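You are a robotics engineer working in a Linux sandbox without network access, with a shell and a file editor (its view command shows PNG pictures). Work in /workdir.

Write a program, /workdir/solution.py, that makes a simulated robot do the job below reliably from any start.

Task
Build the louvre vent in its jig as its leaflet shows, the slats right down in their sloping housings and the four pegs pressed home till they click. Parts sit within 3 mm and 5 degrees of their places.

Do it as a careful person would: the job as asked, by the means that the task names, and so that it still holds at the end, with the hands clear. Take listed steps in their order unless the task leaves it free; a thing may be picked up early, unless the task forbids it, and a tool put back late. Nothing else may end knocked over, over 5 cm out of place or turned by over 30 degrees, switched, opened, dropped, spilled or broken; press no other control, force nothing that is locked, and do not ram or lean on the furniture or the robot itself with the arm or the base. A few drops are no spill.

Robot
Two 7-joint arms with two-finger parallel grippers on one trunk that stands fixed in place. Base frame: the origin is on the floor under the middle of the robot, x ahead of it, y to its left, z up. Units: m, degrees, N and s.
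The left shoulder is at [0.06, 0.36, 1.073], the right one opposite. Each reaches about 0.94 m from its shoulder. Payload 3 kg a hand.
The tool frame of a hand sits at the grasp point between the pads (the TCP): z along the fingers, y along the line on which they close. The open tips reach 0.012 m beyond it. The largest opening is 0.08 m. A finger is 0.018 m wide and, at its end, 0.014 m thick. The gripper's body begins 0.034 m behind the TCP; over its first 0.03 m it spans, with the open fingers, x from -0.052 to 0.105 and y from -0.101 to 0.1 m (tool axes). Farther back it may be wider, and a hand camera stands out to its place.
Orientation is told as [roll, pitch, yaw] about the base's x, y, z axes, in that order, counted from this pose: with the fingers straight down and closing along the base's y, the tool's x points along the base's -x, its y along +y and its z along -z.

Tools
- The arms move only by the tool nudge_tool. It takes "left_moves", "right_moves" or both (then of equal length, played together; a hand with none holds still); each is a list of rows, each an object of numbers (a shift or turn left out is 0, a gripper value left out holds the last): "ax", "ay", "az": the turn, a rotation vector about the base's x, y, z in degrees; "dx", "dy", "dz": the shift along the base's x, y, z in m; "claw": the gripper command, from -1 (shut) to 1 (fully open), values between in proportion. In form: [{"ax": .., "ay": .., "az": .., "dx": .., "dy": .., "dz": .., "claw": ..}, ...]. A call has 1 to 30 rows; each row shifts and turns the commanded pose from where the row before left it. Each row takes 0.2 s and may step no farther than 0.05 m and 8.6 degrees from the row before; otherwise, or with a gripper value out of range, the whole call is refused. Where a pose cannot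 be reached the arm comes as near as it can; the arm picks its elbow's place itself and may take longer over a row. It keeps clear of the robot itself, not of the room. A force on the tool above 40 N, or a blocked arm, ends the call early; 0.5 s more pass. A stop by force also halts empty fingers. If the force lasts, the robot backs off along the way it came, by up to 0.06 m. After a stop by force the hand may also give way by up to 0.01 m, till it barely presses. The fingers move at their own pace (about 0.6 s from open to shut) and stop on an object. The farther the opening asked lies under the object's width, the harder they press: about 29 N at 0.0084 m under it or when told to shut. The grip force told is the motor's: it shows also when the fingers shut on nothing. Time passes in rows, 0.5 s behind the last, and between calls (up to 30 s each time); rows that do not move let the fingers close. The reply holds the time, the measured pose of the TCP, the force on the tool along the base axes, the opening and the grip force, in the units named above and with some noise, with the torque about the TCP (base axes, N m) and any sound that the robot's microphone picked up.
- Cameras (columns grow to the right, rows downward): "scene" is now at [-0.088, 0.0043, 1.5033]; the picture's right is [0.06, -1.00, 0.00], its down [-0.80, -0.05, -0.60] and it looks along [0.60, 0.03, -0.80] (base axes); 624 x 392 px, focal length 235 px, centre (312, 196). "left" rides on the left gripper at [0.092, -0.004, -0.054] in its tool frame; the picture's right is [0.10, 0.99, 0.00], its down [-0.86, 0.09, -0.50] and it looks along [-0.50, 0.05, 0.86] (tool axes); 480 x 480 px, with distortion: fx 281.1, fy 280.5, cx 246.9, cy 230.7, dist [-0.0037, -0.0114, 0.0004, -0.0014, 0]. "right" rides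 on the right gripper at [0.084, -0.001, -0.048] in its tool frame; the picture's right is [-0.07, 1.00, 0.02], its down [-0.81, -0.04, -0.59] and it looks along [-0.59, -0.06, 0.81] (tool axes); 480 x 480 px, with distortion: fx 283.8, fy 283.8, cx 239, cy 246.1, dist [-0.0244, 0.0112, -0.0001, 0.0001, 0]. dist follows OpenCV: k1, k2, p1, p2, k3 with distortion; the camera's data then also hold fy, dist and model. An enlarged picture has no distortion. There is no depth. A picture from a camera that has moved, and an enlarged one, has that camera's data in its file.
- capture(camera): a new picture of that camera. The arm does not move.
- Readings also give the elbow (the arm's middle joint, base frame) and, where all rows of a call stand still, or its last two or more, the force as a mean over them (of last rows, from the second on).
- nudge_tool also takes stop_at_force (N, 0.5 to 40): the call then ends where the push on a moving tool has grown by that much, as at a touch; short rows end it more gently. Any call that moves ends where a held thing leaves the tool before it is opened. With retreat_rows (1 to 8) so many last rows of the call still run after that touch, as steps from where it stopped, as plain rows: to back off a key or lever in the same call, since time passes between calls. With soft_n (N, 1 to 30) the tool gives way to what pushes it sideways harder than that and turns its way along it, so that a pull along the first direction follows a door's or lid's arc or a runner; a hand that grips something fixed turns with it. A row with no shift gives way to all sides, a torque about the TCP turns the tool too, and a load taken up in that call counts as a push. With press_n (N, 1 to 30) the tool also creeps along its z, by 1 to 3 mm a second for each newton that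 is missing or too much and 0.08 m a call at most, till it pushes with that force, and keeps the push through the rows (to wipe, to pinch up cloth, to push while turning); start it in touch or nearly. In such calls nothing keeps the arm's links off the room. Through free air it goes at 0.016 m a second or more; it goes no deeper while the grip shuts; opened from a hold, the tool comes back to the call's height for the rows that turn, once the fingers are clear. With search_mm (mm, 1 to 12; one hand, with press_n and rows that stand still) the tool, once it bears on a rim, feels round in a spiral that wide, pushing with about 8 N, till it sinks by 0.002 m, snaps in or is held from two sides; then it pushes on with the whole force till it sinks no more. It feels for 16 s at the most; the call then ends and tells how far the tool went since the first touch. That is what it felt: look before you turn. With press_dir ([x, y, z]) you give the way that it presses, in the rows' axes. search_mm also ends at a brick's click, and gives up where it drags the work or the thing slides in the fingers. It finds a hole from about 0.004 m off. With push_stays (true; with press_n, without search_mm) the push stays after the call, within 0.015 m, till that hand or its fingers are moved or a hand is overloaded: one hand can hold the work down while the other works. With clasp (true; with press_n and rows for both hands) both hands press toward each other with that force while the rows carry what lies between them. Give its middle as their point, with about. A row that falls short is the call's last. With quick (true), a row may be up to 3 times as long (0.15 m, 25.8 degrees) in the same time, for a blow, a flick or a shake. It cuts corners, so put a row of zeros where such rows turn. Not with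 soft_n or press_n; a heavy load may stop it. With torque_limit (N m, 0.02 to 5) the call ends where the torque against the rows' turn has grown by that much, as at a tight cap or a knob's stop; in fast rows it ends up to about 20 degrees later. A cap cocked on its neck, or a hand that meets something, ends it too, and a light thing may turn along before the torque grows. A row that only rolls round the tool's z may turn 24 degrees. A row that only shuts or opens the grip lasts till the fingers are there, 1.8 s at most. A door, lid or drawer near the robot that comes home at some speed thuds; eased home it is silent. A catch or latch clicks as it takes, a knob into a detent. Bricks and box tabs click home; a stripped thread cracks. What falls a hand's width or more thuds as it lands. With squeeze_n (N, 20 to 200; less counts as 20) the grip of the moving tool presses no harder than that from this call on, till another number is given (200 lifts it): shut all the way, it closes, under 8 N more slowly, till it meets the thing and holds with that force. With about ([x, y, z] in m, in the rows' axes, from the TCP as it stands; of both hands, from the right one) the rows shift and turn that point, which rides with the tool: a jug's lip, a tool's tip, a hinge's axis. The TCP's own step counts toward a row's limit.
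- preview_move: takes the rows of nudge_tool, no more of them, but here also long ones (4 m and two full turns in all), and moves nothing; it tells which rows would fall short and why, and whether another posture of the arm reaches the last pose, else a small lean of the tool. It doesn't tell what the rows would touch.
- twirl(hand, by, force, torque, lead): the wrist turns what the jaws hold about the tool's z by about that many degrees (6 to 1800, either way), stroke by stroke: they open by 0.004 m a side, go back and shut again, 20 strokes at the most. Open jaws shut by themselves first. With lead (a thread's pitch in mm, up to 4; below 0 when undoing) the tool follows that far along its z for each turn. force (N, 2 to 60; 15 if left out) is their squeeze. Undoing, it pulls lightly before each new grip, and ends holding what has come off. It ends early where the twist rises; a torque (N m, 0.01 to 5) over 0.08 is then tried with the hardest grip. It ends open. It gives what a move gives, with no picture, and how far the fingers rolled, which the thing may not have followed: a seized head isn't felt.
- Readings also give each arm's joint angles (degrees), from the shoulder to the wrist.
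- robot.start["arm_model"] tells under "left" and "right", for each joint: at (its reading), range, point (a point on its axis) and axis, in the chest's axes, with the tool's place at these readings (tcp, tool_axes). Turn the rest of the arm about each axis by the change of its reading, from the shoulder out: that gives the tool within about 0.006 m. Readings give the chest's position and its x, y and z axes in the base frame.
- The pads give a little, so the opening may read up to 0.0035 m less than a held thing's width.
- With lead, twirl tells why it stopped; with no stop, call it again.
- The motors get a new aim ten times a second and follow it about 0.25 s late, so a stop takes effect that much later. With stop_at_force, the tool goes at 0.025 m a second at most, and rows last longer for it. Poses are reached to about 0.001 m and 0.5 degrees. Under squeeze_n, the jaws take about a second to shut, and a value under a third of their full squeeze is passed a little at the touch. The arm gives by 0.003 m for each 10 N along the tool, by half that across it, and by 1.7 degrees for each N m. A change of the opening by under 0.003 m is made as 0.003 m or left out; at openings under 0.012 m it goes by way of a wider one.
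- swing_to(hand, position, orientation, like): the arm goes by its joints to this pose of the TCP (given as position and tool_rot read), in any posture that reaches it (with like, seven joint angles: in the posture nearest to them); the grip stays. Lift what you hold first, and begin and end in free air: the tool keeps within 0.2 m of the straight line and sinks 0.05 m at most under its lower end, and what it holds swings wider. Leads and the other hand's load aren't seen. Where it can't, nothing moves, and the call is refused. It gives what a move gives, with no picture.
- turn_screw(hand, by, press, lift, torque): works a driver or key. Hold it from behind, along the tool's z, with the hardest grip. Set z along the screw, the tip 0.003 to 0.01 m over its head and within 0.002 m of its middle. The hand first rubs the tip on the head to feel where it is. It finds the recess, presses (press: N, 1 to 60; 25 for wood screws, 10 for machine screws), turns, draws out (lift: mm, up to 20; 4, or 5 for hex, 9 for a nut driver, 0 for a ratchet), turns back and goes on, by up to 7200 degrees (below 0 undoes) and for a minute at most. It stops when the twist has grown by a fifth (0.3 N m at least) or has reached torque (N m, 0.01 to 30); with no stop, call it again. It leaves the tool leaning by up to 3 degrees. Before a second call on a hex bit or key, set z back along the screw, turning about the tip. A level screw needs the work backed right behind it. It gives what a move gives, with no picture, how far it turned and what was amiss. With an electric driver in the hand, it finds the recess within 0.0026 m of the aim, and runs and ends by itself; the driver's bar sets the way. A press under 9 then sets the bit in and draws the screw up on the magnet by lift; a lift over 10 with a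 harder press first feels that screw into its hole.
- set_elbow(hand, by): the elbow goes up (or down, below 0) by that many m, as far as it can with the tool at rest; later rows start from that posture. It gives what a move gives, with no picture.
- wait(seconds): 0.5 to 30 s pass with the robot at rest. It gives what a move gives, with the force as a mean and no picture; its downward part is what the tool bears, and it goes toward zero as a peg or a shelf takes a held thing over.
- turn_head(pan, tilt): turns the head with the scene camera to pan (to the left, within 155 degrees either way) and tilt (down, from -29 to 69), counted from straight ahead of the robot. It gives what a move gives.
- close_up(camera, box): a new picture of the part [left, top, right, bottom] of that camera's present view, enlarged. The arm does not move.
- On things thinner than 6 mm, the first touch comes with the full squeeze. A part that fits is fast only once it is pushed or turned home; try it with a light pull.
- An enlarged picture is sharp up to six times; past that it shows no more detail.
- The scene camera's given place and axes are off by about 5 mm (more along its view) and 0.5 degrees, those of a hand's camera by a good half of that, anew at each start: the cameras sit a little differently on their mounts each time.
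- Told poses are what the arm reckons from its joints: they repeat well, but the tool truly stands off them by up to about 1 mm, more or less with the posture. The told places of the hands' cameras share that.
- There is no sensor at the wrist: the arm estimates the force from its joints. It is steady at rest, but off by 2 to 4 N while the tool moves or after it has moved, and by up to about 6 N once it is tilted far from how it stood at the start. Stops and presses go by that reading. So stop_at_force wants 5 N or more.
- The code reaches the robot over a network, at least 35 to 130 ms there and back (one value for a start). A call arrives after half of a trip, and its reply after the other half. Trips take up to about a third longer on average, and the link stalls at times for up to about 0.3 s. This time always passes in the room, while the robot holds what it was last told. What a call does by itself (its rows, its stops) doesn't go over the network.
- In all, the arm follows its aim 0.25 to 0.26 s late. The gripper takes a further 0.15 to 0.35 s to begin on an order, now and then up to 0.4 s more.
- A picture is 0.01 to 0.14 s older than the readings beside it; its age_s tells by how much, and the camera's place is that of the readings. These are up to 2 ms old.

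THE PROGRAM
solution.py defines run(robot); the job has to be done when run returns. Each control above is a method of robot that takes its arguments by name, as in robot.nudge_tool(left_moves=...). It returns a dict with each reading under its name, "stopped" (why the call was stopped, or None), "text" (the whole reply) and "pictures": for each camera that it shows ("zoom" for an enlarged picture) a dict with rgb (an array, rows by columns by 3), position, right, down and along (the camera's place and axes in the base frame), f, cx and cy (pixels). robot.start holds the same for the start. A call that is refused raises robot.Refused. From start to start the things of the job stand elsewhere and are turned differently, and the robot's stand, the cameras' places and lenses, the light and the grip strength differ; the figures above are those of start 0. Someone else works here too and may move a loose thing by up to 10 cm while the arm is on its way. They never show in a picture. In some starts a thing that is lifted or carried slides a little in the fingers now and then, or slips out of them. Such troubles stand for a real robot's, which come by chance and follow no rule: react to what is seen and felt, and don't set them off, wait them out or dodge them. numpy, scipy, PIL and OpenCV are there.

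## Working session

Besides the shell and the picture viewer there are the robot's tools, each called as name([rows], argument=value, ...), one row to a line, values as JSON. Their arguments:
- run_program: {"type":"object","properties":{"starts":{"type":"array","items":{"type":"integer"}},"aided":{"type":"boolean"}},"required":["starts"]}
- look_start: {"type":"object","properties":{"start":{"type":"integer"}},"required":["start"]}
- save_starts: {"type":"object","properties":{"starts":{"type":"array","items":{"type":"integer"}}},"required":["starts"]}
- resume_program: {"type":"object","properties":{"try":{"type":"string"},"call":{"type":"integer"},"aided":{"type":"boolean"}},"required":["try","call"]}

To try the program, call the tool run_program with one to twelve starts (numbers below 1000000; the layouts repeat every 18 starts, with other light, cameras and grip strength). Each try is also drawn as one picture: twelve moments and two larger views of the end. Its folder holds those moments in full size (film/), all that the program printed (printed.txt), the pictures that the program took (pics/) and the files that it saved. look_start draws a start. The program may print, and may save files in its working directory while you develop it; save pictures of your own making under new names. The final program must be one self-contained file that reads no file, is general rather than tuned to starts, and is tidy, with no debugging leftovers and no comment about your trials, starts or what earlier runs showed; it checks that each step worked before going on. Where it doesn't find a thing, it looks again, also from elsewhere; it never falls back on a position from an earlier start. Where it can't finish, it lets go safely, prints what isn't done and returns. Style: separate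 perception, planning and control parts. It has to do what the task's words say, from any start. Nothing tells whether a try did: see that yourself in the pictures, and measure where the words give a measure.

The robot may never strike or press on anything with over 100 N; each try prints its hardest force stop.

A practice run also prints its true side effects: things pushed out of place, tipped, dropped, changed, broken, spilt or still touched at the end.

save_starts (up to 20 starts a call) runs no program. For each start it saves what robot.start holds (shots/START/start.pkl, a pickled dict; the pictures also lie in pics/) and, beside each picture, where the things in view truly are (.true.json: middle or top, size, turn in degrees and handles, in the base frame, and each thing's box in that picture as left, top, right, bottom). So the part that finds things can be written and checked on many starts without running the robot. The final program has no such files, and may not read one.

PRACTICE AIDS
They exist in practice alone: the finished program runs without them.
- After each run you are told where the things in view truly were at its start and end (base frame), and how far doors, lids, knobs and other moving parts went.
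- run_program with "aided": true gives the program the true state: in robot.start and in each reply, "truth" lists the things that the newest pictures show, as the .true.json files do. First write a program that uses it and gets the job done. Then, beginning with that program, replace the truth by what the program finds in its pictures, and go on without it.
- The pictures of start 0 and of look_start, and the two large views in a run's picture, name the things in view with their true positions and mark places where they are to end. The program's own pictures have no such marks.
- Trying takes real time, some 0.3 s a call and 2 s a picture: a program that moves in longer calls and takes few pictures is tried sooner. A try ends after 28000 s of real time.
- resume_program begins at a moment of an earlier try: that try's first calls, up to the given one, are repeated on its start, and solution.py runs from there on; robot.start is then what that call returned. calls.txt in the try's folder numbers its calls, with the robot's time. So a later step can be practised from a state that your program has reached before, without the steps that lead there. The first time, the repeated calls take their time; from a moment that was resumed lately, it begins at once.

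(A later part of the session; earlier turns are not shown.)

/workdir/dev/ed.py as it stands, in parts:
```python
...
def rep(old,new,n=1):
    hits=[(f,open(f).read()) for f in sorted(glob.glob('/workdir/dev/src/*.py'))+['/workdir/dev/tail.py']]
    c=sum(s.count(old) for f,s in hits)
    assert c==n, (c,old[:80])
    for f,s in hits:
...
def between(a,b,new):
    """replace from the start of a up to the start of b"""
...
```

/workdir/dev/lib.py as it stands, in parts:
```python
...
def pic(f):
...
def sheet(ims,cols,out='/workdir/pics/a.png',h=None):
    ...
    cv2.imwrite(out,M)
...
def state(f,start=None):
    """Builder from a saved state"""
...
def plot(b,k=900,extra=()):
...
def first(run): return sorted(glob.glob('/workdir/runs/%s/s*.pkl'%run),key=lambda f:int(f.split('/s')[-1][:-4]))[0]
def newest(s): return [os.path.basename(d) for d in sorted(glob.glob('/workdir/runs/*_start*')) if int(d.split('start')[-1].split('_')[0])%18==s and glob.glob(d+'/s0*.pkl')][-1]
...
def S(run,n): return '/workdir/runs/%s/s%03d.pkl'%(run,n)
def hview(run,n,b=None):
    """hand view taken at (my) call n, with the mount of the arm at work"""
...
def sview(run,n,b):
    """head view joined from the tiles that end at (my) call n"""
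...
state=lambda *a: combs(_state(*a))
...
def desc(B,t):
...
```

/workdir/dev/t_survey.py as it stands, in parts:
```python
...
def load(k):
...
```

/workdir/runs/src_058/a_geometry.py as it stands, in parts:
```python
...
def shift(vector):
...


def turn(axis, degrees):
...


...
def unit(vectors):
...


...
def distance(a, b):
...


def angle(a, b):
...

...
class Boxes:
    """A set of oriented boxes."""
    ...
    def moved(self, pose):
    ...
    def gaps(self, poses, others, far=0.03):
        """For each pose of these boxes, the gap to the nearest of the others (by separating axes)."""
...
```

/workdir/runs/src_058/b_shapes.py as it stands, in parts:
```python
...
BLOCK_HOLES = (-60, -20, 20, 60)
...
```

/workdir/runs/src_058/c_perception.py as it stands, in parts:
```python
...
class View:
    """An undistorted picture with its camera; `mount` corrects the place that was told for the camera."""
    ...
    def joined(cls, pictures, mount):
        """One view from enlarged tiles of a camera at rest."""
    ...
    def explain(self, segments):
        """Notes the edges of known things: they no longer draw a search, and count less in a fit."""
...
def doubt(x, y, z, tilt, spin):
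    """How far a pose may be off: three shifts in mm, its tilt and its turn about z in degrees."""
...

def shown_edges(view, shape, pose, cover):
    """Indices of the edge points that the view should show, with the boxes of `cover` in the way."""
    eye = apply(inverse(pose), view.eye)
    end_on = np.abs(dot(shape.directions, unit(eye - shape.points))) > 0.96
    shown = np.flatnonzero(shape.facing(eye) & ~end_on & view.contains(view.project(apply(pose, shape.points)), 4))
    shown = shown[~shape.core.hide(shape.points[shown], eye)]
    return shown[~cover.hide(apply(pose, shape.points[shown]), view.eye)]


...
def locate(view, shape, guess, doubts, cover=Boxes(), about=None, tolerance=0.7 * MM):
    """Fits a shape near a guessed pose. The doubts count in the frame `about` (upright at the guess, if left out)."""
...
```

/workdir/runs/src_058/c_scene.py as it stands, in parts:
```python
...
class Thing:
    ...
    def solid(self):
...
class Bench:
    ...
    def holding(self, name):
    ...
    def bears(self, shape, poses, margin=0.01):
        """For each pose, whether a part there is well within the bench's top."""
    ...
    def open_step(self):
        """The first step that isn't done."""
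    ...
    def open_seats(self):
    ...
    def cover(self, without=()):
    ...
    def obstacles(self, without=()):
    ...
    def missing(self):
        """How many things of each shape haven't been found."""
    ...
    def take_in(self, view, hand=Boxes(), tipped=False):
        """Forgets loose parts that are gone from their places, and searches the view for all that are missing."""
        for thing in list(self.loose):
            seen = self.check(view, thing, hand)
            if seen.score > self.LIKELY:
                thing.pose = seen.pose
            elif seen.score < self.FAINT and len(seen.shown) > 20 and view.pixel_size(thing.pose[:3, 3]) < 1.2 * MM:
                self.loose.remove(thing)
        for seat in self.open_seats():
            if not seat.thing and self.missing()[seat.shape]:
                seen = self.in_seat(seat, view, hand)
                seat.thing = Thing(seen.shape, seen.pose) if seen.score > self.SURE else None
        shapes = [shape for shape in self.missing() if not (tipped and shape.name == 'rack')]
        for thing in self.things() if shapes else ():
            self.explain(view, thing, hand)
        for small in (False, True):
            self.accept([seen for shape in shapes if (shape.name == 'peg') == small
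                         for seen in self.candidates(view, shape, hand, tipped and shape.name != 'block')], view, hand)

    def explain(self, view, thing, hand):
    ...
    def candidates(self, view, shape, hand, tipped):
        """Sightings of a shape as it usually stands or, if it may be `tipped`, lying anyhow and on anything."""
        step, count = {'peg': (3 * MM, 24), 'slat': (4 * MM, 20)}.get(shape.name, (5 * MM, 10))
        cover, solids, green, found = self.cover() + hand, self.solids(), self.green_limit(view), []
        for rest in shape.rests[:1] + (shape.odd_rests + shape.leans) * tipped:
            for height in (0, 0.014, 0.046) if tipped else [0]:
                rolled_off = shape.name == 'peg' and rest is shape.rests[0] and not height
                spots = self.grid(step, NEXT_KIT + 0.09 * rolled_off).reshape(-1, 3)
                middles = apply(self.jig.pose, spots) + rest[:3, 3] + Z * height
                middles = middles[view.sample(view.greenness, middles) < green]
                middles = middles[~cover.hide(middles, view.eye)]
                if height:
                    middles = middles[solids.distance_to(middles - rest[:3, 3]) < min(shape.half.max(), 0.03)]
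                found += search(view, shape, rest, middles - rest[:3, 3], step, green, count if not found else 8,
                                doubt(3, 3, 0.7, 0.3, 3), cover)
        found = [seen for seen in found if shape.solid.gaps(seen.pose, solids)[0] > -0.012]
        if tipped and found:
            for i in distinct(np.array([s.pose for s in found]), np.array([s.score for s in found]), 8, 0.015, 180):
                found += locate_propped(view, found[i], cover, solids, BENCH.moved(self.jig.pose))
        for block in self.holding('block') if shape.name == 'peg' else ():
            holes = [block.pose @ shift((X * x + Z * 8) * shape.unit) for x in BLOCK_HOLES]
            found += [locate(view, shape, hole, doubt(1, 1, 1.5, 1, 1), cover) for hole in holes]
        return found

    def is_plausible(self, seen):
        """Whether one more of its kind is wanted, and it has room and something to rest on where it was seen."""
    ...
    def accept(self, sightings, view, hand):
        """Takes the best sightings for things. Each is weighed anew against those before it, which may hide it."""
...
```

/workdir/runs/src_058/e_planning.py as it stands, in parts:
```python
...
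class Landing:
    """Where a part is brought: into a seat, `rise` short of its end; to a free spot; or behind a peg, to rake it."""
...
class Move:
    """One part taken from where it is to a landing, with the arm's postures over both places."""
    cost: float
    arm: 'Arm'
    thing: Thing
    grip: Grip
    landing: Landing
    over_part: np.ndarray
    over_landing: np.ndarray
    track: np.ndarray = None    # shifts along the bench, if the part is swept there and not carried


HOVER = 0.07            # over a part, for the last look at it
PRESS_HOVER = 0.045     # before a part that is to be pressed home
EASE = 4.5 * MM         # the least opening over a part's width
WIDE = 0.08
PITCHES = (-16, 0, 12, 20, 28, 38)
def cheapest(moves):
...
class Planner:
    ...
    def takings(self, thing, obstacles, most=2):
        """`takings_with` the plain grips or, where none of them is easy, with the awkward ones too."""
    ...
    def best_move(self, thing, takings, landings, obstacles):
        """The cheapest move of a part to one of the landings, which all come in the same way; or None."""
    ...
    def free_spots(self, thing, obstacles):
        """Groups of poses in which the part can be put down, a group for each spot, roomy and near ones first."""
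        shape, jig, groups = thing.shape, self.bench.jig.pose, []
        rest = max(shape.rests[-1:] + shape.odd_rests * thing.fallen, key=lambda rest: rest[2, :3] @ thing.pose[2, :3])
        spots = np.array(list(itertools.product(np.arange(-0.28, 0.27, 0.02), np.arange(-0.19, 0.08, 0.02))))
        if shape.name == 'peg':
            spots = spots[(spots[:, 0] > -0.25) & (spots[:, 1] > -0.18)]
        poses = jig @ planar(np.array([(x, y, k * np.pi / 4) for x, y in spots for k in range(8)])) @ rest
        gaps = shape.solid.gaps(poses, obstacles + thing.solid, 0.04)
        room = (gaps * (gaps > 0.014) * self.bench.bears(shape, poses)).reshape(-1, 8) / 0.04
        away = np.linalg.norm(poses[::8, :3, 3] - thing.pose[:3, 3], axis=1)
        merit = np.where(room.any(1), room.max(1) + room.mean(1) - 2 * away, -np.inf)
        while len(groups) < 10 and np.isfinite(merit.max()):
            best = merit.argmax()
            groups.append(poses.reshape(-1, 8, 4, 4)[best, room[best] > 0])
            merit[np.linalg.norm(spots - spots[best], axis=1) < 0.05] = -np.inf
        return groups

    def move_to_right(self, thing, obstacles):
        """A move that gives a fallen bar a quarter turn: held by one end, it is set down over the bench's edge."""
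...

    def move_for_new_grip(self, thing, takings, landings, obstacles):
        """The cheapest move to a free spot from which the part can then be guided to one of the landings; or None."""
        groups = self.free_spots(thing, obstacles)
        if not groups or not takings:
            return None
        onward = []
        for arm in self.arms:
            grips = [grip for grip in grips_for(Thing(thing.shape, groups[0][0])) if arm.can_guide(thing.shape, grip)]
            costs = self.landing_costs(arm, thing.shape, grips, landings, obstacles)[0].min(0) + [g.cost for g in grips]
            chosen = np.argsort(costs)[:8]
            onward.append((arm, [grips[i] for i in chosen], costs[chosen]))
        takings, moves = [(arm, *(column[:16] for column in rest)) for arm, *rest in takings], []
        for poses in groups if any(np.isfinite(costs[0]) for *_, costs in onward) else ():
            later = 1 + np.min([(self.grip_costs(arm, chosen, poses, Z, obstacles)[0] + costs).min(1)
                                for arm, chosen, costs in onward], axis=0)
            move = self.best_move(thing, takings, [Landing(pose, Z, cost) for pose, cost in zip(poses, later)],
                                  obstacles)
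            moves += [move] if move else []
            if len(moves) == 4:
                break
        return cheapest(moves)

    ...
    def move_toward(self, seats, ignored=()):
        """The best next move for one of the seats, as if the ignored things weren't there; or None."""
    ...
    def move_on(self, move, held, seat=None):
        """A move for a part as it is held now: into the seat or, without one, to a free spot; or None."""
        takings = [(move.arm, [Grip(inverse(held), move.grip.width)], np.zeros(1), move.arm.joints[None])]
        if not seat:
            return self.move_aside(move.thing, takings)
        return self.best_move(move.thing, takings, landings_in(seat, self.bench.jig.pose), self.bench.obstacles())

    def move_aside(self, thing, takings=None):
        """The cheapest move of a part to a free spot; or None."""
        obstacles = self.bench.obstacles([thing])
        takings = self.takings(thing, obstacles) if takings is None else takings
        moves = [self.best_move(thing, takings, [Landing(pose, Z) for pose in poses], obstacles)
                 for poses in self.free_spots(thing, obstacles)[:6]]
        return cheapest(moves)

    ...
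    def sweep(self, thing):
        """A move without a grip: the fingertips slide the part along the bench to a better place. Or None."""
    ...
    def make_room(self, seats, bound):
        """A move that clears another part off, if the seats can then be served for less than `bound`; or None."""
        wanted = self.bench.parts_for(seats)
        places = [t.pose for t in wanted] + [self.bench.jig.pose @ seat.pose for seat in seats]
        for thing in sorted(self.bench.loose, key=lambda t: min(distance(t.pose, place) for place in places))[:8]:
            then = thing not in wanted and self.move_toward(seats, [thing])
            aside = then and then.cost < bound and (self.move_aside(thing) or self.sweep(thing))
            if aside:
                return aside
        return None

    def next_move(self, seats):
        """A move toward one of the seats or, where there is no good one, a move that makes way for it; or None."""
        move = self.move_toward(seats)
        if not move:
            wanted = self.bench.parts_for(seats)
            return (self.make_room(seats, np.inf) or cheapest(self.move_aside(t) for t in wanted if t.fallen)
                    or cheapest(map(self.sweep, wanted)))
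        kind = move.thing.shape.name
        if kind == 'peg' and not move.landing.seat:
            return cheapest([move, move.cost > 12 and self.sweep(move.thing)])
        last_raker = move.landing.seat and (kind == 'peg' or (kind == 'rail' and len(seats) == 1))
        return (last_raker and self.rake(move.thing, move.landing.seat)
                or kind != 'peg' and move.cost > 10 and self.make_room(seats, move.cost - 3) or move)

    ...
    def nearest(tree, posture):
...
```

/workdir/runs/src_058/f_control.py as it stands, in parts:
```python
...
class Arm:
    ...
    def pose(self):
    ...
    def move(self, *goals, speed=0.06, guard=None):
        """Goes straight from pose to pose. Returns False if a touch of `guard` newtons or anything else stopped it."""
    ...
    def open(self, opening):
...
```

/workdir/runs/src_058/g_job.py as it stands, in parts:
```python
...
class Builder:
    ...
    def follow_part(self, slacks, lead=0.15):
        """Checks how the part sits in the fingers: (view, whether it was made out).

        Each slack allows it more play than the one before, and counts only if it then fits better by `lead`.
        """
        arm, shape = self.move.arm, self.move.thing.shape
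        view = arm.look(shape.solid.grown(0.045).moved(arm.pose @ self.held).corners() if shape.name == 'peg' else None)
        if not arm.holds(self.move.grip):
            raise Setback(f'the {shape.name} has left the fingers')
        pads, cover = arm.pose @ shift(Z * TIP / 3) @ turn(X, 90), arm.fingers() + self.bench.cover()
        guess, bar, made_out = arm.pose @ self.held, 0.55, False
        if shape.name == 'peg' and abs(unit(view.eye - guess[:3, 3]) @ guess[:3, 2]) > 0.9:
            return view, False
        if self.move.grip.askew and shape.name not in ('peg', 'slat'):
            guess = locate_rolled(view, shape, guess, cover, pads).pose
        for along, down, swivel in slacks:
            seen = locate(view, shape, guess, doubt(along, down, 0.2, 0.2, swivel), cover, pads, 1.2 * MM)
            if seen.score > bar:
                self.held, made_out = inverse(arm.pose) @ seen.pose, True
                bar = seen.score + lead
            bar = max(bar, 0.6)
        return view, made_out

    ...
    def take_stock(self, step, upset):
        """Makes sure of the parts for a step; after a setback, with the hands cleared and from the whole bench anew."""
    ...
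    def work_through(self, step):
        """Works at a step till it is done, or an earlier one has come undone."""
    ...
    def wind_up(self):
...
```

```bash
cd /workdir/dev && cat ed.py | head -20 && python3 - <<'E'
from ed import *
rep("""        for small in (False, True):
            self.accept([seen for shape in shapes if (shape.name == 'peg') == small
                         for seen in self.candidates(view, shape, hand, tipped and shape.name != 'block')], view, hand)
""","""        peg = self.seats[-1].shape
        self.accept([seen for shape in shapes if shape is not peg
                     for seen in self.candidates(view, shape, hand, tipped and shape.name != 'block')], view, hand)
        self.search_block(view, peg, hand)
        if self.missing()[peg]:
            self.accept(self.candidates(view, peg, hand, tipped), view, hand)

    def search_block(self, view, peg, hand):
        \"\"\"Looks for pegs in the block's holes. With so few places in question, a faint sighting will do.\"\"\"
        for block, x in itertools.product(self.holding('block'), BLOCK_HOLES):
            standing = block.pose @ shift((X * x + Z * 8) * peg.unit)
            seen = locate(view, peg, standing, doubt(1, 1, 1.5, 1, 1), self.cover() + hand)
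            if seen.score > 0.55 and self.is_plausible(seen):
                self.loose.append(Thing(peg, seen.pose))
                self.explain(view, self.loose[-1], hand)
""")
rep("""        for block in self.holding('block') if shape.name == 'peg' else ():
            holes = [block.pose @ shift((X * x + Z * 8) * shape.unit) for x in BLOCK_HOLES]
            found += [locate(view, shape, hole, doubt(1, 1, 1.5, 1, 1), cover) for hole in holes]
        return found
""","""        return [seen for seen in found if not is_end_on(view, shape, seen.pose)]
""")
rep("""def shown_edges(view,""","""def is_end_on(view, shape, pose):
    \"\"\"Whether it is a peg that is seen along its axis: then it shows only a ring, as a hole does.\"\"\"
    return shape.name == 'peg' and abs(unit(view.eye - pose[:3, 3]) @ pose[:3, 2]) > 0.9


def shown_edges(view,""")
rep("if shape.name == 'peg' and abs(unit(view.eye - guess[:3, 3]) @ guess[:3, 2]) > 0.9:","if is_end_on(view, shape, guess):")
E
cd ..; cat dev/P.py | head -20; python3 - <<'E'
import glob,json
print([int(f.split('/')[-1].split('_')[0]) for f in sorted(glob.glob('/workdir/runs/058_start3616/pics/*zoom.json')) if json.load(open(f))['position'][2]>1.4])
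E
ls runs/059_start3616/s*.pkl | head -4; grep PLAN runs/059_start3616/log.txt | head -3 | cut -c1-150
```

```text
import glob
def rep(old,new,n=1):
    hits=[(f,open(f).read()) for f in sorted(glob.glob('/workdir/dev/src/*.py'))+['/workdir/dev/tail.py']]
    c=sum(s.count(old) for f,s in hits)
    assert c==n, (c,old[:80])
    for f,s in hits:
        if old in s: open(f,'w').write(s.replace(old,new))
def between(a,b,new):
    """replace from the start of a up to the start of b"""
    for f in sorted(glob.glob('/workdir/dev/src/*.py'))+['/workdir/dev/tail.py']:
        s=open(f).read()
        if a in s:
            assert s.count(a)==1,a
            i=s.index(a); j=s.index(b,i+1) if b else len(s)
            open(f,'w').write(s[:i]+new+s[j:]); return
    raise KeyError(a)
import glob,os,re
def rawpic(run,n):
    """file of the picture taken by call n"""
    calls=[l.split() for l in open(run+'/calls.txt') if re.match(r'\d+ ',l)]
    ks=[int(c[0]) for c in calls if c[-1]=='close_up'];k=ks.index(n)-len(ks)
    return sorted(glob.glob(run+'/pics/*_zoom.png'),key=lambda f:int(os.path.basename(f).split('_')[0]))[k]
[2, 3, 57, 58, 59, 60, 61, 62, 111, 112, 113, 114, 115, 116]
runs/059_start3616/s050.pkl
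runs/059_start3616/s077.pkl
runs/059_start3616/s104.pkl
runs/059_start3616/s169.pkl
#50 PLAN 0s left right stile [-0.23, -0.03] -> right stile cost 1.18 grip [-0.0, 12.0, 15.0] w23 s0 tilts [12, 12] rise 0
#77 PLAN 0s left left stile [-0.12, -0.04] -> left stile cost 1.4 grip [-0.0, 46.0, 13.0] w23 s0 tilts [0, 0] rise 0
#104 PLAN 2s left slat [0.21, 0.01] -> slat 4 cost 0.39 grip [0.0, -0.0, 17.0] w8 s0 tilts [0, 40] rise 3
```

```bash
cd /workdir && cat >> dev/lib.py <<'E'
def fallen3616():
    b=state(S('059_start3616',77));B=b.bench;R=b.rig.readings
    for a in b.arms: R[a.side+'_joint angles']=a.parking;a.at_work=False
    if os.path.exists('/tmp/f3616.pkl'):
        sh={x.shape.name:x.shape for x in B.seats};B.loose=[Thing(sh[n],p) for n,p in pickle.load(open('/tmp/f3616.pkl','rb'))];return b
    B.loose=[t for t in B.loose if 'stile' not in t.shape.name]
    v=View.joined([pic('/workdir/runs/058_start3616/pics/%03d_zoom.png'%k) for k in range(111,117)],b.rig.head_mount)
    B.take_in(v,tipped=True);pickle.dump([(t.shape.name,t.pose) for t in B.loose],open('/tmp/f3616.pkl','wb'));return b
def mdesc(b,m):
    if not m: return str(m)
    B=b.bench;return '%s %s %s -> %s c%.1f%s'%(m.arm.side,m.thing.shape.name,desc(B,m.thing),m.landing.seat.name if m.landing.seat else desc(B,m.landing),m.cost,' sweep'*(m.track is not None))
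E
dev/R <<'E'
run='059_start540012'
for n,head in ((45,1),(304,0),(569,0),(577,0)):
    b=state(S(run,n));B=b.bench;B.loose=[t for t in B.loose if t.shape.name!='peg']
    v=sview(run,n,b) if head else hview(run,n,b);B.take_in(v,getattr(v,'hand',Boxes()),tipped=not head)
    print(n,[desc(B,t) for t in B.loose if t.shape.name=='peg'])
b=fallen3616();B=b.bench;P=b.planner;seats=B.open_seats();ims=[]
for k in range(4):
    ims.append(plot(b,700))
    print('toward',mdesc(b,P.move_toward(seats)),'| without rails',[mdesc(b,P.move_toward(seats,[t])) for t in B.loose if t.shape.name=='rail'])
    m=P.next_move(seats);print('  next',mdesc(b,m));m.thing.pose=m.landing.pose
sheet(ims,2)
E
```

```text
45 ['277 -104 28 t0', '111 -181 6 t84', '257 -200 6 t84', '240 -135 6 t84']
304 ['277 -104 27 t0', '257 -200 5 t84', '111 -181 5 t84', '240 -135 6 t84']
569 []
577 ['277 -104 27 t0']
toward None | without rails ['right left stile -152 14 28 t92 -> -260 -181 21 t0 c9.1', 'None']
  next left rail -223 -190 21 t0 -> -219 -110 21 t0 c0.5
toward None | without rails ['right left stile -152 14 28 t92 -> -260 -181 21 t0 c9.1', 'None']
  next left rail -219 -110 21 t0 -> -179 -150 21 t0 c0.5
toward None | without rails ['right left stile -152 14 28 t92 -> -260 -181 21 t0 c9.1', 'None']
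  next left rail -179 -150 21 t0 -> -179 -190 21 t0 c0.5
toward None | without rails ['right left stile -152 14 28 t92 -> -260 -181 21 t0 c9.1', 'None']
  next left rail -179 -190 21 t0 -> -159 -150 21 t0 c0.5
```

View /workdir/pics/a.png

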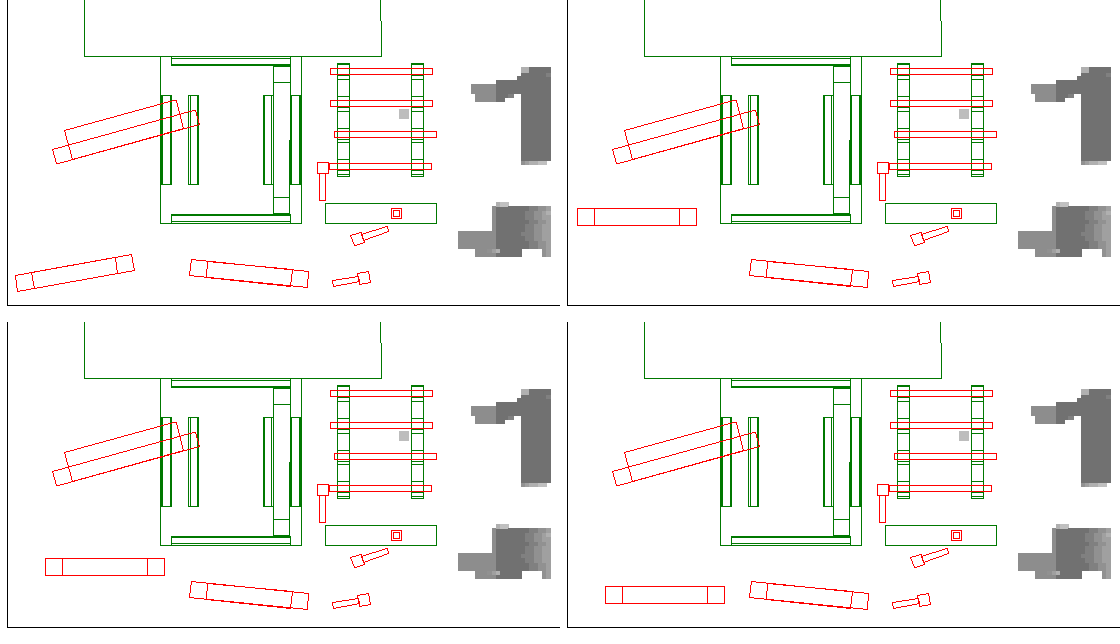

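```bash
cd /workdir/dev && python3 - <<'E'
from ed import *
rep("""    track: np.ndarray = None    # shifts along the bench, if the part is swept there and not carried
""","""    track: np.ndarray = None    # shifts along the bench, if the part is swept there and not carried

    def room(self):
        \"\"\"The space that the hand needs at both ends of the move, and the part at its landing.\"\"\"
        hand = self.arm.hand(self.grip.width + EASE).moved(self.grip.pose)
        return hand.moved(self.thing.pose) + (hand + self.thing.shape.solid).moved(self.landing.pose)
""")
rep('''    def move_aside(self, thing, takings=None):
        """The cheapest move of a part to a free spot; or None."""''','''    def move_aside(self, thing, takings=None, reserved=Boxes()):
        """The cheapest move of a part to a free spot outside the reserved space; or None."""''')
rep("for poses in self.free_spots(thing, obstacles)[:6]]","for poses in self.free_spots(thing, obstacles + reserved)[:6]]")
rep("(self.move_aside(thing) or self.sweep(thing))","(self.move_aside(thing, reserved=then.room()) or self.sweep(thing))")
E
cat >> lib.py <<'E'
def decree(b,m):
    B=b.bench
    for a in b.arms: a.at_work=a is m.arm
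    if m.landing.raked: m.landing.raked.pose=shift(m.landing.stroke-unit(m.landing.stroke)*.005)@m.landing.raked.pose;return
    m.thing.pose=m.landing.pose;s=m.landing.seat
    if s: B.loose.remove(m.thing);m.thing.pose=B.jig.pose@s.pose;s.thing=m.thing;s.done=True
def dropcase(seed):
    """a state with one part of the open step dropped at a random place"""
    rng=np.random.default_rng(seed);b=state(first(newest(seed%18)));B=b.bench;P=b.planner;R=b.rig.readings
    for a in b.arms: R[a.side+'_joint angles']=a.parking;a.at_work=False
    k=rng.choice([0,0,1,1,2,3,5,6,7]);order=list(range(12))
    if rng.random()<.5: order[:2]=1,0
    for i in order[:k]:
        s=B.seats[i];t=[t for t in B.loose if t.shape is s.shape];t=t[rng.integers(len(t))];B.loose.remove(t);t.pose=B.jig.pose@s.pose;s.thing=t;s.done=True
    ts=[t for t in B.loose if t.shape is B.seats[order[k]].shape];t=ts[rng.integers(len(ts))];P.rakes_left=0
    for _ in range(20000):
        rests=t.shape.odd_rests+t.shape.rests[-1:]
        p=B.jig.pose@shift((rng.uniform(-.27,.2),rng.uniform(-.2,.08),0))@turn(Z,rng.uniform(0,360))@rests[rng.integers(len(rests))]
        if t.shape.solid.gaps(p,B.obstacles([t]))[0]>0 and B.bears(t.shape,p[None],0)[0]: break
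    t.pose=p;return b,t
def droptest(seed,verbose=False):
    b,t=dropcase(seed);B=b.bench;P=b.planner;out=[];d=t.shape.name+' '+desc(B,t);t0=time.time()
    for k in range(12):
        if t not in B.loose: break
        m=P.next_move(B.open_seats())
        if verbose: print(mdesc(b,m))
        if not m: out.append('NO WAY');break
        out.append('%s%s%s%.0f'%(m.arm.side[0].upper(),m.thing.shape.name.split()[-1][:2]+'*'*(m.thing is t),'' if m.landing.seat else '^' if m.landing.exit is not None else '>' if m.track is None else '~',m.cost));decree(b,m)
    print(seed,'ok  ' if t not in B.loose else 'FAIL','%ds'%(time.time()-t0),d,'|',' '.join(out),flush=True);return b
E
cat > DT <<'E'
#!/bin/bash
printf '%s\n' "$@" | OMP_NUM_THREADS=1 OPENBLAS_NUM_THREADS=1 xargs -P2 -I{} bash -c 'echo "droptest({})" | /workdir/dev/R 2>&1 | tail -1'
E
chmod +x DT; nproc; ./R <<'E'
b=fallen3616();B=b.bench;P=b.planner
for k in range(5):
    m=P.next_move(B.open_seats());print('  next',mdesc(b,m));decree(b,m)
E
timeout 500 ./DT $(seq 0 71) > /tmp/dt1.txt; grep -c ok /tmp/dt1.txt; grep -v " ok " /tmp/dt1.txt
```

```text
2
  next right rail -223 -190 21 t0 -> -139 -130 21 t0 c0.6
  next right left stile -152 14 28 t92 -> -260 -181 21 t0 c8.8
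  next left left stile -260 -181 21 t0 -> left stile c0.8
  next left slat 220 7 19 t0 -> slat 4 c0.4
  next left slat 214 -38 24 t0 -> slat 3 c0.7
68
5 FAIL 3s slat -248 -186 4 t90 | Rsl*^6 Rsl*^4 Rsl*^3 Rsl*^4 Rsl*^3 Rsl*^4 Rsl*^3 Rsl*^4 Rsl*^3 Rsl*^4 Rsl*^3 Rsl*^4
10 FAIL 2s slat -199 -56 3 t90 | Rsl*^5 Rsl*^4 Rsl*^3 Rsl*^4 Rsl*^3 Rsl*^4 Rsl*^3 Rsl*^4 Rsl*^3 Rsl*^4 Rsl*^3 Rsl*^4
22 FAIL 2s slat -221 -96 3 t90 | Rsl*^7 Rsl*^3 Rsl*^3 Rsl*^3 Rsl*^3 Rsl*^3 Rsl*^3 Rsl*^3 Rsl*^3 Rsl*^3 Rsl*^3 Rsl*^3
27 FAIL 1s right stile -243 -19 11 t90 | Lst1 NO WAY
```

```bash
cd /workdir/dev && python3 - <<'E'
s=open('lib.py').read()
s=s.replace("    m.thing.pose=m.landing.pose;s=m.landing.seat\n    if s: B.loose","    m.thing.pose=m.landing.pose;s=m.landing.seat\n    if m.thing.shape.name=='slat' and m.thing.pose[2,2]<-.7: m.thing.pose=m.thing.pose@turn(X,180)\n    if s: B.loose")
open('lib.py','w').write(s)
E
timeout 570 ./DT 5 10 22 $(seq 72 330) > /tmp/dt2.txt; grep -c " ok " /tmp/dt2.txt; grep -v " ok " /tmp/dt2.txt; awk -F'|' '{n=split($2,a," "); if(n>5) print}' /tmp/dt1.txt /tmp/dt2.txt | grep " ok "
```

```text
254
117 FAIL 5s right stile -250 2 11 t90 | Lst1 NO WAY
180 FAIL 10s right stile -237 30 10 t90 | Rst*>1 Rst*>0 Rst*>0 Rst*>0 Rst*>0 Rst*>0 Rst*>0 Rst*>0 Rst*>0 Rst*>0 Rst*>0 Rst*>0
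207 FAIL 13s right stile -226 73 11 t90 | Lst1 NO WAY
212 FAIL 9s right stile -204 78 11 t90 | Rst1 Rst*>1 Rst*>0 Rst*>0 Rst*>0 Rst*>0 Rst*>0 Rst*>0 Rst*>0 Rst*>0 Rst*>0 Rst*>0
297 FAIL 11s right stile -256 50 11 t90 | Lst1 NO WAY
301 FAIL 0s left stile -195 -18 11 t90 | NO WAY
300 FAIL 7s left stile -159 7 11 t90 | Lst2 NO WAY
320 FAIL 10s right stile -236 -46 11 t90 | Lst*>0 Lst*>0 Lst*>0 Lst*>0 Lst*>0 Lst*>0 Lst*>0 Lst*>0 Lst*>0 Lst*>0 Lst*>0 Lst*>0
12 ok   4s slat -185 -102 4 t90 | Lsl1 Lsl>7 Rsl2 Rsl*^8 Rsl*^4 Rsl*^4 Lsl*3
16 ok   11s slat -225 -102 4 t90 | Lsl1 Lsl1 Lsl1 Lra>0 Rsl*^4 Rra>0 Rsl*1
42 ok   2s right stile -259 68 20 t180 | Lst0 Rst*>1 Rra>0 Rst*^5 Rst*^7 Rst*1
43 ok   6s slat -226 -35 4 t90 | Lsl1 Lsl1 Rsl*^7 Rsl*^5 Rsl*^4 Rsl*1
61 ok   6s right stile -233 34 11 t90 | Lst*>1 Lst*>0 Lst*>0 Lst*>0 Lst*>0 Lra>0 Rst*^6 Rst*0
62 ok   20s slat -159 31 3 t90 | Rsl2 Rsl*^4 Rsl*^5 Rsl*^4 Rsl*^4 Rsl*^4 Rra>0 Lsl*2
70 ok   7s slat -262 -103 4 t90 | Lsl1 Lsl1 Rsl*^6 Rsl*^6 Rsl*^6 Rra>0 Rsl*1
88 ok   7s slat -241 -97 4 t90 | Lsl1 Lsl1 Lsl1 Rsl*^6 Rra>0 Rsl*1
90 ok   5s slat -208 34 3 t90 | Lsl2 Lsl>4 Lsl1 Lsl*>0 Rsl*^8 Rsl*1
106 ok   7s slat -212 -70 4 t90 | Lsl1 Lsl1 Lsl1 Rsl*^8 Rra>0 Rsl*1
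103 ok   13s slat -184 40 4 t90 | Lsl1 Lsl1 Lsl1 Lsl*>0 Lsl*>0 Lsl*>0 Lsl*>0 Lsl*>0 Lra>0 Rsl*^4 Lsl*3
115 ok   5s slat -208 -79 4 t90 | Lsl2 Lsl>6 Lsl1 Lra>0 Rsl*^4 Lsl*2
118 ok   9s right stile -252 -11 10 t90 | Lst*>1 Lst*>0 Lst*>0 Lst*>0 Lst*>0 Lst*>0 Lst*>0 Lst*>0 Lst*>0 Rst*^7 Rst*2
160 ok   2s left stile -247 33 21 t180 | Rst>4 Lst1 Lra>0 Rst*^6 Rst*^6 Lst*1
163 ok   4s slat -143 -24 4 t90 | Lsl1 Lsl1 Lsl1 Lra>0 Rsl*^5 Lsl*6
190 ok   7s left stile -217 -65 10 t90 | Lst*>0 Lst*>0 Lst*>0 Lst*>0 Lst*>0 Lst*>0 Rst*^7 Rst*0
229 ok   6s slat -253 -145 4 t90 | Lsl2 Lsl1 Lsl2 Rsl*^4 Rra>0 Lsl*4
279 ok   9s slat -254 -36 4 t90 | Lsl1 Lsl1 Lpe>0 Rsl*^7 Rra>0 Lsl*1
325 ok   4s right stile -134 23 20 t179 | Lst1 Lst*>0 Lra>0 Rst*^7 Rst*^6 Lst*1
330 ok   5s slat -186 -157 4 t90 | Lsl1 Lsl1 Lsl4 Lra>0 Rsl*^4 Lsl*3
```

```bash
cd /workdir/dev && ./R <<'E'
ims=[]
for seed in (27,117,180,207,212,297,301,300,320):
    b,t=dropcase(seed);B=b.bench;P=b.planner
    for k in range(3):
        m=P.next_move(B.open_seats())
        if not m: break
        decree(b,m)
    ob=B.obstacles([t])
    print(seed,seed%18,desc(B,t),'takings',[(a.side,round(c[0],1)) for a,g,c,j in P.takings(t,ob)],'right w/o all',mdesc(b,P.move_to_right(t,B.obstacles(B.loose))),'spots',len(P.free_spots(t,ob)))
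    im=plot(b,620,[t.solid])[:, :400].copy();cv2.putText(im,str(seed),(10,20),0,.6,(0,0,0));ims.append(im)
sheet(ims,3)
E
```

```text
27 9 -243 -19 11 t90 takings [('left', np.float64(1.1)), ('right', np.float64(0.5))] right w/o all None spots 1
117 9 -250 2 11 t90 takings [('left', np.float64(1.1)), ('right', np.float64(0.5))] right w/o all right right stile -250 2 11 t90 -> -219 -180 21 t0 c6.1 spots 1
180 0 -199 -70 10 t90 takings [('left', np.float64(0.4)), ('right', np.float64(0.1))] right w/o all None spots 2
207 9 -226 73 11 t90 takings [('left', np.float64(1.2)), ('right', np.float64(0.5))] right w/o all None spots 1
212 14 -219 69 11 t90 takings [('left', np.float64(0.5)), ('right', np.float64(0.2))] right w/o all None spots 3
297 9 -256 50 11 t90 takings [('left', np.float64(1.4)), ('right', np.float64(0.5))] right w/o all right right stile -256 50 11 t90 -> -219 -180 21 t0 c6.1 spots 1
301 13 -195 -18 11 t90 takings [('left', np.float64(0.3)), ('right', np.float64(0.4))] right w/o all None spots 0
300 12 -159 7 11 t90 takings [('left', np.float64(0.0)), ('right', np.float64(0.4))] right w/o all None spots 0
320 14 -200 9 11 t90 takings [('left', np.float64(0.1)), ('right', np.float64(0.4))] right w/o all None spots 2
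```

View /workdir/pics/a.png

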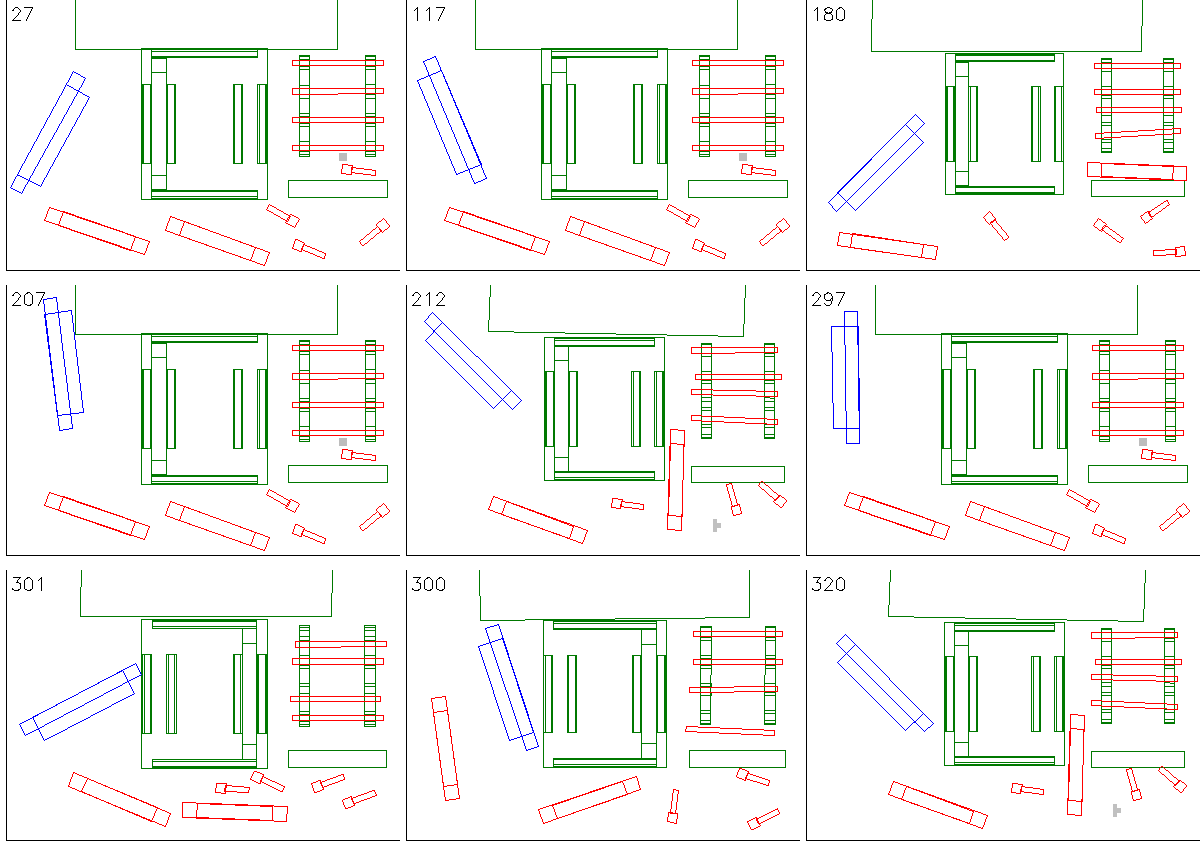

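```bash
cd /workdir/dev && python3 - <<'E'
from ed import *
rep("gaps = shape.solid.gaps(poses, obstacles + thing.solid, 0.04)","gaps = shape.solid.gaps(poses, obstacles, 0.04)")
rep("groups = self.free_spots(thing, obstacles)\n","groups = self.free_spots(thing, obstacles + thing.solid)\n")
rep("def move_aside(self, thing, takings=None, reserved=Boxes()):","def move_aside(self, thing, reserved, takings=None):")
rep("return self.move_aside(move.thing, takings)","return self.move_aside(move.thing, move.thing.solid, takings)")
rep("""            aside = then and then.cost < bound and (self.move_aside(thing, reserved=then.room()) or self.sweep(thing))
""","""            aside = then and then.cost < bound and (self.move_aside(thing, then.room() + thing.solid)
                                                    or self.move_aside(thing, then.room()) or self.sweep(thing))
""")
rep("""            return (self.make_room(seats, np.inf) or cheapest(self.move_aside(t) for t in wanted if t.fallen)
""","""            return (self.make_room(seats, np.inf)
                    or cheapest(self.move_round(t) or self.move_aside(t, t.solid) for t in wanted if t.fallen)
""")
rep("""    def move_for_new_grip(self,""",'''    def move_round(self, thing):
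        """A move that lays a fallen bar down another way round, so that it can be righted from there; or None."""
        obstacles, fixed = self.bench.obstacles([thing]), self.bench.obstacles(self.bench.loose)
        takings, moves = self.takings(thing, obstacles), []
        for poses in self.free_spots(thing, obstacles)[:4]:
            onward = [self.move_to_right(Thing(thing.shape, pose), fixed)
                      for pose in poses if angle(pose, thing.pose) > 30]
            landings = [Landing(then.thing.pose, Z, then.cost) for then in onward if then]
            moves += [self.best_move(thing, takings, landings, obstacles)] if landings else []
        return cheapest(moves)

    def move_for_new_grip(self,''')
E
timeout 570 ./DT 27 117 180 207 212 297 301 300 320 42 61 90 103 118 190 325
```

```text
27 ok   2s right stile -243 -19 11 t90 | Lst1 Rst*>7 Rra>0 Rst*^6 Lst*1
117 ok   4s right stile -250 2 11 t90 | Lst1 Rst*>9 Rra>0 Rst*^8 Lst*1
180 ok   2s right stile -237 30 10 t90 | Rst*>7 Rra>0 Rst*^5 Rst*1
207 ok   3s right stile -226 73 11 t90 | Lst1 Rst*>7 Rst*>8 Rra>0 Rst*^8 Lst*1
212 ok   2s right stile -204 78 11 t90 | Rst1 Rst*>6 Rst*^5 Rst*1
301 ok   1s left stile -195 -18 11 t90 | Rst*>7 Rst*^6 Rst*1
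297 ok   2s right stile -256 50 11 t90 | Lst1 Rst*>9 Rra>0 Rst*^8 Lst*1
300 ok   1s left stile -159 7 11 t90 | Lst2 Lst*>9 Lst*^9 Lst*0
320 ok   2s right stile -236 -46 11 t90 | Lst*>6 Rst*^6 Rst*1
42 ok   3s right stile -259 68 20 t180 | Lst0 Rst*>6 Rra>0 Rst*^5 Rst*^7 Rst*1
61 ok   2s right stile -233 34 11 t90 | Rst*>6 Rra>0 Rst*^5 Rst*0
90 ok   12s slat -208 34 3 t90 | Lsl2 Lsl>4 Lsl1 Lsl*>4 Lra>0 Rsl*^4 Lsl*1
103 ok   12s slat -184 40 4 t90 | Lsl1 Lsl1 Lsl1 Lsl*>4 Rsl*^8 Rra>0 Lsl*4
118 ok   2s right stile -252 -11 10 t90 | Lst*>7 Rst*^7 Rst*2
190 ok   3s left stile -217 -65 10 t90 | Rst*>6 Rra>0 Rst*^5 Rst*0
325 ok   4s right stile -134 23 20 t179 | Lst1 Lst*>6 Lst*>7 Lra>0 Rst*^7 Rst*^6 Lst*1
```

```bash
cd /workdir/dev && timeout 570 ./DT $(seq 331 640) > /tmp/dt3.txt; grep -c " ok " /tmp/dt3.txt; grep -v " ok " /tmp/dt3.txt; sed -n 78,98p ../runs/058_start3616/calls.txt | tr '\n' ';'
```

```text
308
415 FAIL 16s right stile -146 -14 20 t179 | Rst*>7 Rst*>6 Rst*>6 Rst*>6 Rst*>6 Rst*>6 Rst*>6 Rst*>6 Rst*>6 Rst*>6 Rst*>6 Rst*>6
631 FAIL 13s right stile -261 69 20 t179 | Lst1 Rst*>7 Rst*>7 Rst*>7 Rst*>7 Rst*>7 Rst*>7 Rst*>7 Rst*>7 Rst*>7 Rst*>7 Rst*>7
78 127.2 s swing_to;79 128.5 s wait;80 128.6 s close_up;81 130.4 s nudge_tool;82 131.2 s nudge_tool;83 133.4 s nudge_tool;84 135.3 s nudge_tool;85 136.7 s nudge_tool;86 140.1 s nudge_tool;87 143.1 s swing_to;88 144.4 s nudge_tool;89 146.7 s swing_to;90 146.9 s close_up;91 147.0 s close_up;92 147.1 s close_up;93 147.3 s close_up;94 147.4 s close_up;95 147.5 s close_up;96 171.1 s swing_to;97 172.7 s nudge_tool;98 173.9 s wait;
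```

```bash
cd /workdir/dev && timeout 575 ./D $(seq 0 17) 2>&1 | cut -c1-210
```

```text
0 33s park 0.38 Rst1 Rst0 Lsl1 <3 2s> Lsl2 <4 0s> Lsl1 <B4 0s> Lsl>4 Lsl1 Lra5 Lra>7 Lra1 Rpe4 <3 1s> Rpe>4 Rpe3 <B4 0s> Rpe>4 Rpe2 Rpe>5 Lpe2 <3 1s> <4 1s> | left 0
1 52s park 0.38 Lst1 Lst1 Lsl0 Lsl1 <4 0s> Lsl1 Lsl1 Lra5 Lra/-5 Lra1 Lpe>4 Lpe2 Lpe>6 Rpe2 <B4 0s> Lpe>6 <3 4s> Lpe2 Lpe>7 Lpe2 | left 0
2 40s park 0.38 Lst1 Lst1 Lsl0 Lsl1 <4 0s> Lsl1 Lsl1 <3 0s> Lra5 Lra1 Lpe>3 Lpe2 Lpe>5 Rpe2 Lpe>6 Lpe1 <B4 0s> Lpe>8 Lpe2 <B4 0s> | left 0
4 23s park 0.38 Lst1 Rst1 Lsl1 Lsl1 <4 0s> Lsl1 Lsl1 <4 0s> Lra3 Lra/-16 <B4 0s> Lra1 Lpe2 Lpe3 Rpe3 | left 1
3 46s park 0.38 Lst0 Lra>0 Lst2 Lsl1 Lsl2 <4 0s> Lsl4 Lsl0 <3 0s> Lra2 Lra1 Lpe>4 Lpe2 Lpe>6 Rpe2 Lpe>6 Lpe2 <B4 0s> Lpe>8 <B4 0s> Lpe2 | left 0
6 38s park 0.38 Lst0 Rst1 <B3 0s> Lsl1 Lsl3 Lsl1 Lsl7 Lra4 Rra/-3 Rra1 Rpe3 Rpe3 Rpe>3 Rpe2 Rpe>7 Rpe2 | left 0
7 49s park 0.33 Lst1 Lst1 <B3 0s> Lsl1 Lsl3 Lsl1 Lsl>6 Lsl1 Lra5 Lra/-15 Lra1 Rpe>5 Lpe3 Rpe>6 Rpe2 Rpe>4 Rpe2 Lpe>8 <4 0s> Rpe2 | left 0
5 105s park 0.38 Rst1 Rst1 Lsl1 <3 6s> Lsl1 <4 0s> Lsl7 Lsl>5 Lsl2 Rra4 <3 1s> Lra/1 <4 4s> Lra1 Rpe4 <3 1s> <B4 0s> Rpe>9 Rpe3 Lpe>10 <3 8s> Lpe/-4 Lpe2 Lpe2 <3 1s> | left 0
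8 35s park 0.38 Rst0 Rst1 <B4 0s> Rsl1 Rra>0 Rsl2 Rsl2 <B4 0s> Rsl>9 Rsl5 Rra2 Rra1 Rpe3 Rpe>4 Rpe3 <B4 0s> Rpe>4 Rpe2 <B4 0s> | left 1
9 29s park 0.38 Lst1 Lst2 Lsl0 Lsl1 <4 0s> Lsl1 Lra>1 Lsl1 Lra4 Lra1 Lpe3 <B4 0s> Lpe4 Lpe>6 Lpe1 Lpe>6 Lpe2 <B4 0s> | left 0
10 21s park 0.33 Rst0 Rst2 Rsl1 <B4 0s> Rsl2 <B4 0s> Rsl2 <B3 1s> Rsl4 Rra2 Rra6 Rpe2 Rpe5 Rpe>3 Rpe2 <B4 0s> Rpe>4 Rpe2 | left 0
12 31s park 0.38 Lst1 Lst3 Lsl1 Lsl1 Lsl2 <B4 0s> Lsl>7 Lsl2 Lra4 Lra/-14 Lra1 Lpe4 Lpe>5 Rpe2 Lpe8 | left 1
11 50s park 0.33 Lst1 Lst0 Lsl1 Lsl2 Lsl3 <B4 0s> Lsl4 Lra1 Lra/-3 Lra1 Rpe6 Rpe>4 Rpe2 Rpe>7 Rpe2 Lpe>9 Rpe2 <4 0s> | left 0
13 32s park 0.38 Lst0 Rst1 Lsl2 Lsl1 Lsl2 Lra>0 Lsl2 Lra3 Lra1 Rpe7 Lpe>5 Rpe2 Rpe6 <B4 0s> Rpe>4 Rpe2 | left 0
14 39s park 0.33 Rst1 Lst1 Lsl1 Lsl4 <4 0s> Lsl1 Lsl>6 <4 0s> Lsl1 <B4 0s> Lra3 Rra/-4 Rra2 Rpe>5 Lpe3 Rpe>7 Rpe2 <B4 0s> Rpe>7 Rpe2 | left 1
16 28s park 0.38 Lst1 Lst1 Lsl0 Lsl1 <4 0s> Lsl1 Lra>0 Lsl1 Lra5 Lra1 Lpe3 Lpe>4 Rpe2 Lpe>8 Lpe1 Lpe>8 Lpe2 | left 0
15 44s park 0.38 Rst1 Rst1 Lsl1 <3 6s> Lsl1 Lsl1 Lsl>8 Lsl5 Lra6 Lra1 Lpe>4 Lpe2 Rpe>5 <3 2s> Lpe3 <3 1s> Rpe>6 <3 1s> Rpe2 Rpe>7 Rpe2 | left 0
17 25s park 0.38 Rst1 Rst1 Lsl1 Lsl3 Lsl1 Lsl7 Lra3 Lra1 Lpe6 Lpe6 <B4 0s> Rpe>4 Rpe2 Rpe>5 Rpe2 | left 0
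```

```bash
cd /workdir/dev && python3 - <<'E'
from ed import *
between("        for thing in sorted(self.bench.loose, key=lambda t: min(distance(t.pose, place)","    def next_move(",'''        nearest = sorted(self.bench.loose, key=lambda t: min(distance(t.pose, place) for place in places))
        others = [thing for thing in nearest if thing not in wanted]
        singly = [[thing] for thing in nearest[:8] if thing in others]
        for ignored in singly + ([others] if others and np.isinf(bound) else []):
            then = self.move_toward(seats, ignored)
            if then and then.cost < bound:
                room = then.room()
                thing = min(ignored, key=lambda t: t.shape.solid.gaps(t.pose, room)[0])
                aside = self.move_aside(thing, room + thing.solid) or self.move_aside(thing, room) or self.sweep(thing)
                if aside:
                    return aside
        return None

''')
E
./DT 415 631 27 300; cat > /tmp/t3616.py <<'E'
def test(b):
    b.take_stock(b.bench.open_step(), True)
    for step in itertools.islice(iter(b.bench.open_step, []), 14): b.work_through(step)
    b.wind_up()
E
python3 - <<'E'
import pickle
s=pickle.load(open('/workdir/runs/059_start3616/s077.pkl','rb'))
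s['loose']=[x for x in s['loose'] if 'stile' not in x[0]]
pickle.dump(s,open('/workdir/runs/058_start3616/s087.pkl','wb'))
E
./RS 058_start3616 87 /tmp/t3616.py; mv /workdir/runs/058_start3616/s087.pkl /tmp/
```

```text
415 ok   2s right stile -146 -14 20 t179 | Lra>0 Rst*^8 Rst*^6 Lst*1
631 ok   3s right stile -261 69 20 t179 | Lst1 Lra>1 Lra>0 Rst*^6 Rst*^6 Lst*1
300 ok   1s left stile -159 7 11 t90 | Lst2 Lst*>9 Lst*^9 Lst*0
27 ok   3s right stile -243 -19 11 t90 | Lst1 Rst*>7 Rra>0 Rst*^6 Lst*1
2699 ../solution.py
call 87
```

resume_program(try="058_start3616", call=87, aided=true)

```text
start 3616: the program ran to its end; ended at 1595 s after 793 calls; force stops 0; side effects: none; picture: runs/060_start3616/film.png
truly, at the start (base frame, m): left stile middle [0.446, 0.162, 0.748], turned -170.0 degrees; lapped rail middle [0.37, -0.001, 0.748], turned 19.0 degrees; right stile middle [0.336, 0.152, 0.748], turned 171.0 degrees; lapped rail middle [0.617, 0.036, 0.748], turned 3.0 degrees; cedar slat middle [0.78, 0.216, 0.751], turned 9.0 degrees; cedar slat middle [0.773, 0.26, 0.751], turned 9.0 degrees; cedar slat middle [0.766, 0.305, 0.751], turned 9.0 degrees; cedar slat middle [0.759, 0.35, 0.751], turned 9.0 degrees; oak peg middle [0.78, 0.118, 0.733], turned 92.0 degrees; oak peg middle [0.701, 0.182, 0.733], turned -17.0 degrees; oak peg middle [0.811, 0.153, 0.755], turned 9.0 degrees; oak peg middle [0.763, 0.049, 0.733], turned -96.0 degrees; louvre vent leaflet middle [0.528, 0.437, 0.859], turned 9.0 degrees; brass bathroom bolt middle [0.928, 0.146, 0.749], turned 9.0 degrees; manifold leaflet middle [0.491, 0.658, 0.859], turned -172.0 degrees
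truly, at the end (base frame, m): left stile middle [0.49, 0.21, 0.76], turned 9.0 degrees; lapped rail middle [0.548, 0.314, 0.76], turned 9.0 degrees; right stile middle [0.634, 0.232, 0.76], turned 9.0 degrees; lapped rail middle [0.576, 0.128, 0.76], turned 9.0 degrees; cedar slat middle [0.559, 0.238, 0.763], turned 9.0 degrees; cedar slat middle [0.554, 0.273, 0.763], turned 9.0 degrees; cedar slat middle [0.564, 0.204, 0.763], turned 9.0 degrees; cedar slat middle [0.57, 0.169, 0.763], turned 9.0 degrees; oak peg middle [0.648, 0.139, 0.77], turned 50.0 degrees; oak peg middle [0.504, 0.117, 0.77], turned 44.0 degrees; oak peg middle [0.62, 0.325, 0.77], turned 67.0 degrees; oak peg middle [0.476, 0.303, 0.77], turned -88.0 degrees; louvre vent leaflet middle [0.528, 0.437, 0.859], turned 9.0 degrees
Setback: the right arm was stopped on its way: stopped (right hand): the held thing left the tool; the commanded pose is now the measured one.
Setback: the right arm was stopped on its way: stopped (right hand): the held thing left the tool; the commanded pose is now the measured one.
Setback: the slat 2 does not go in.
left 0
```

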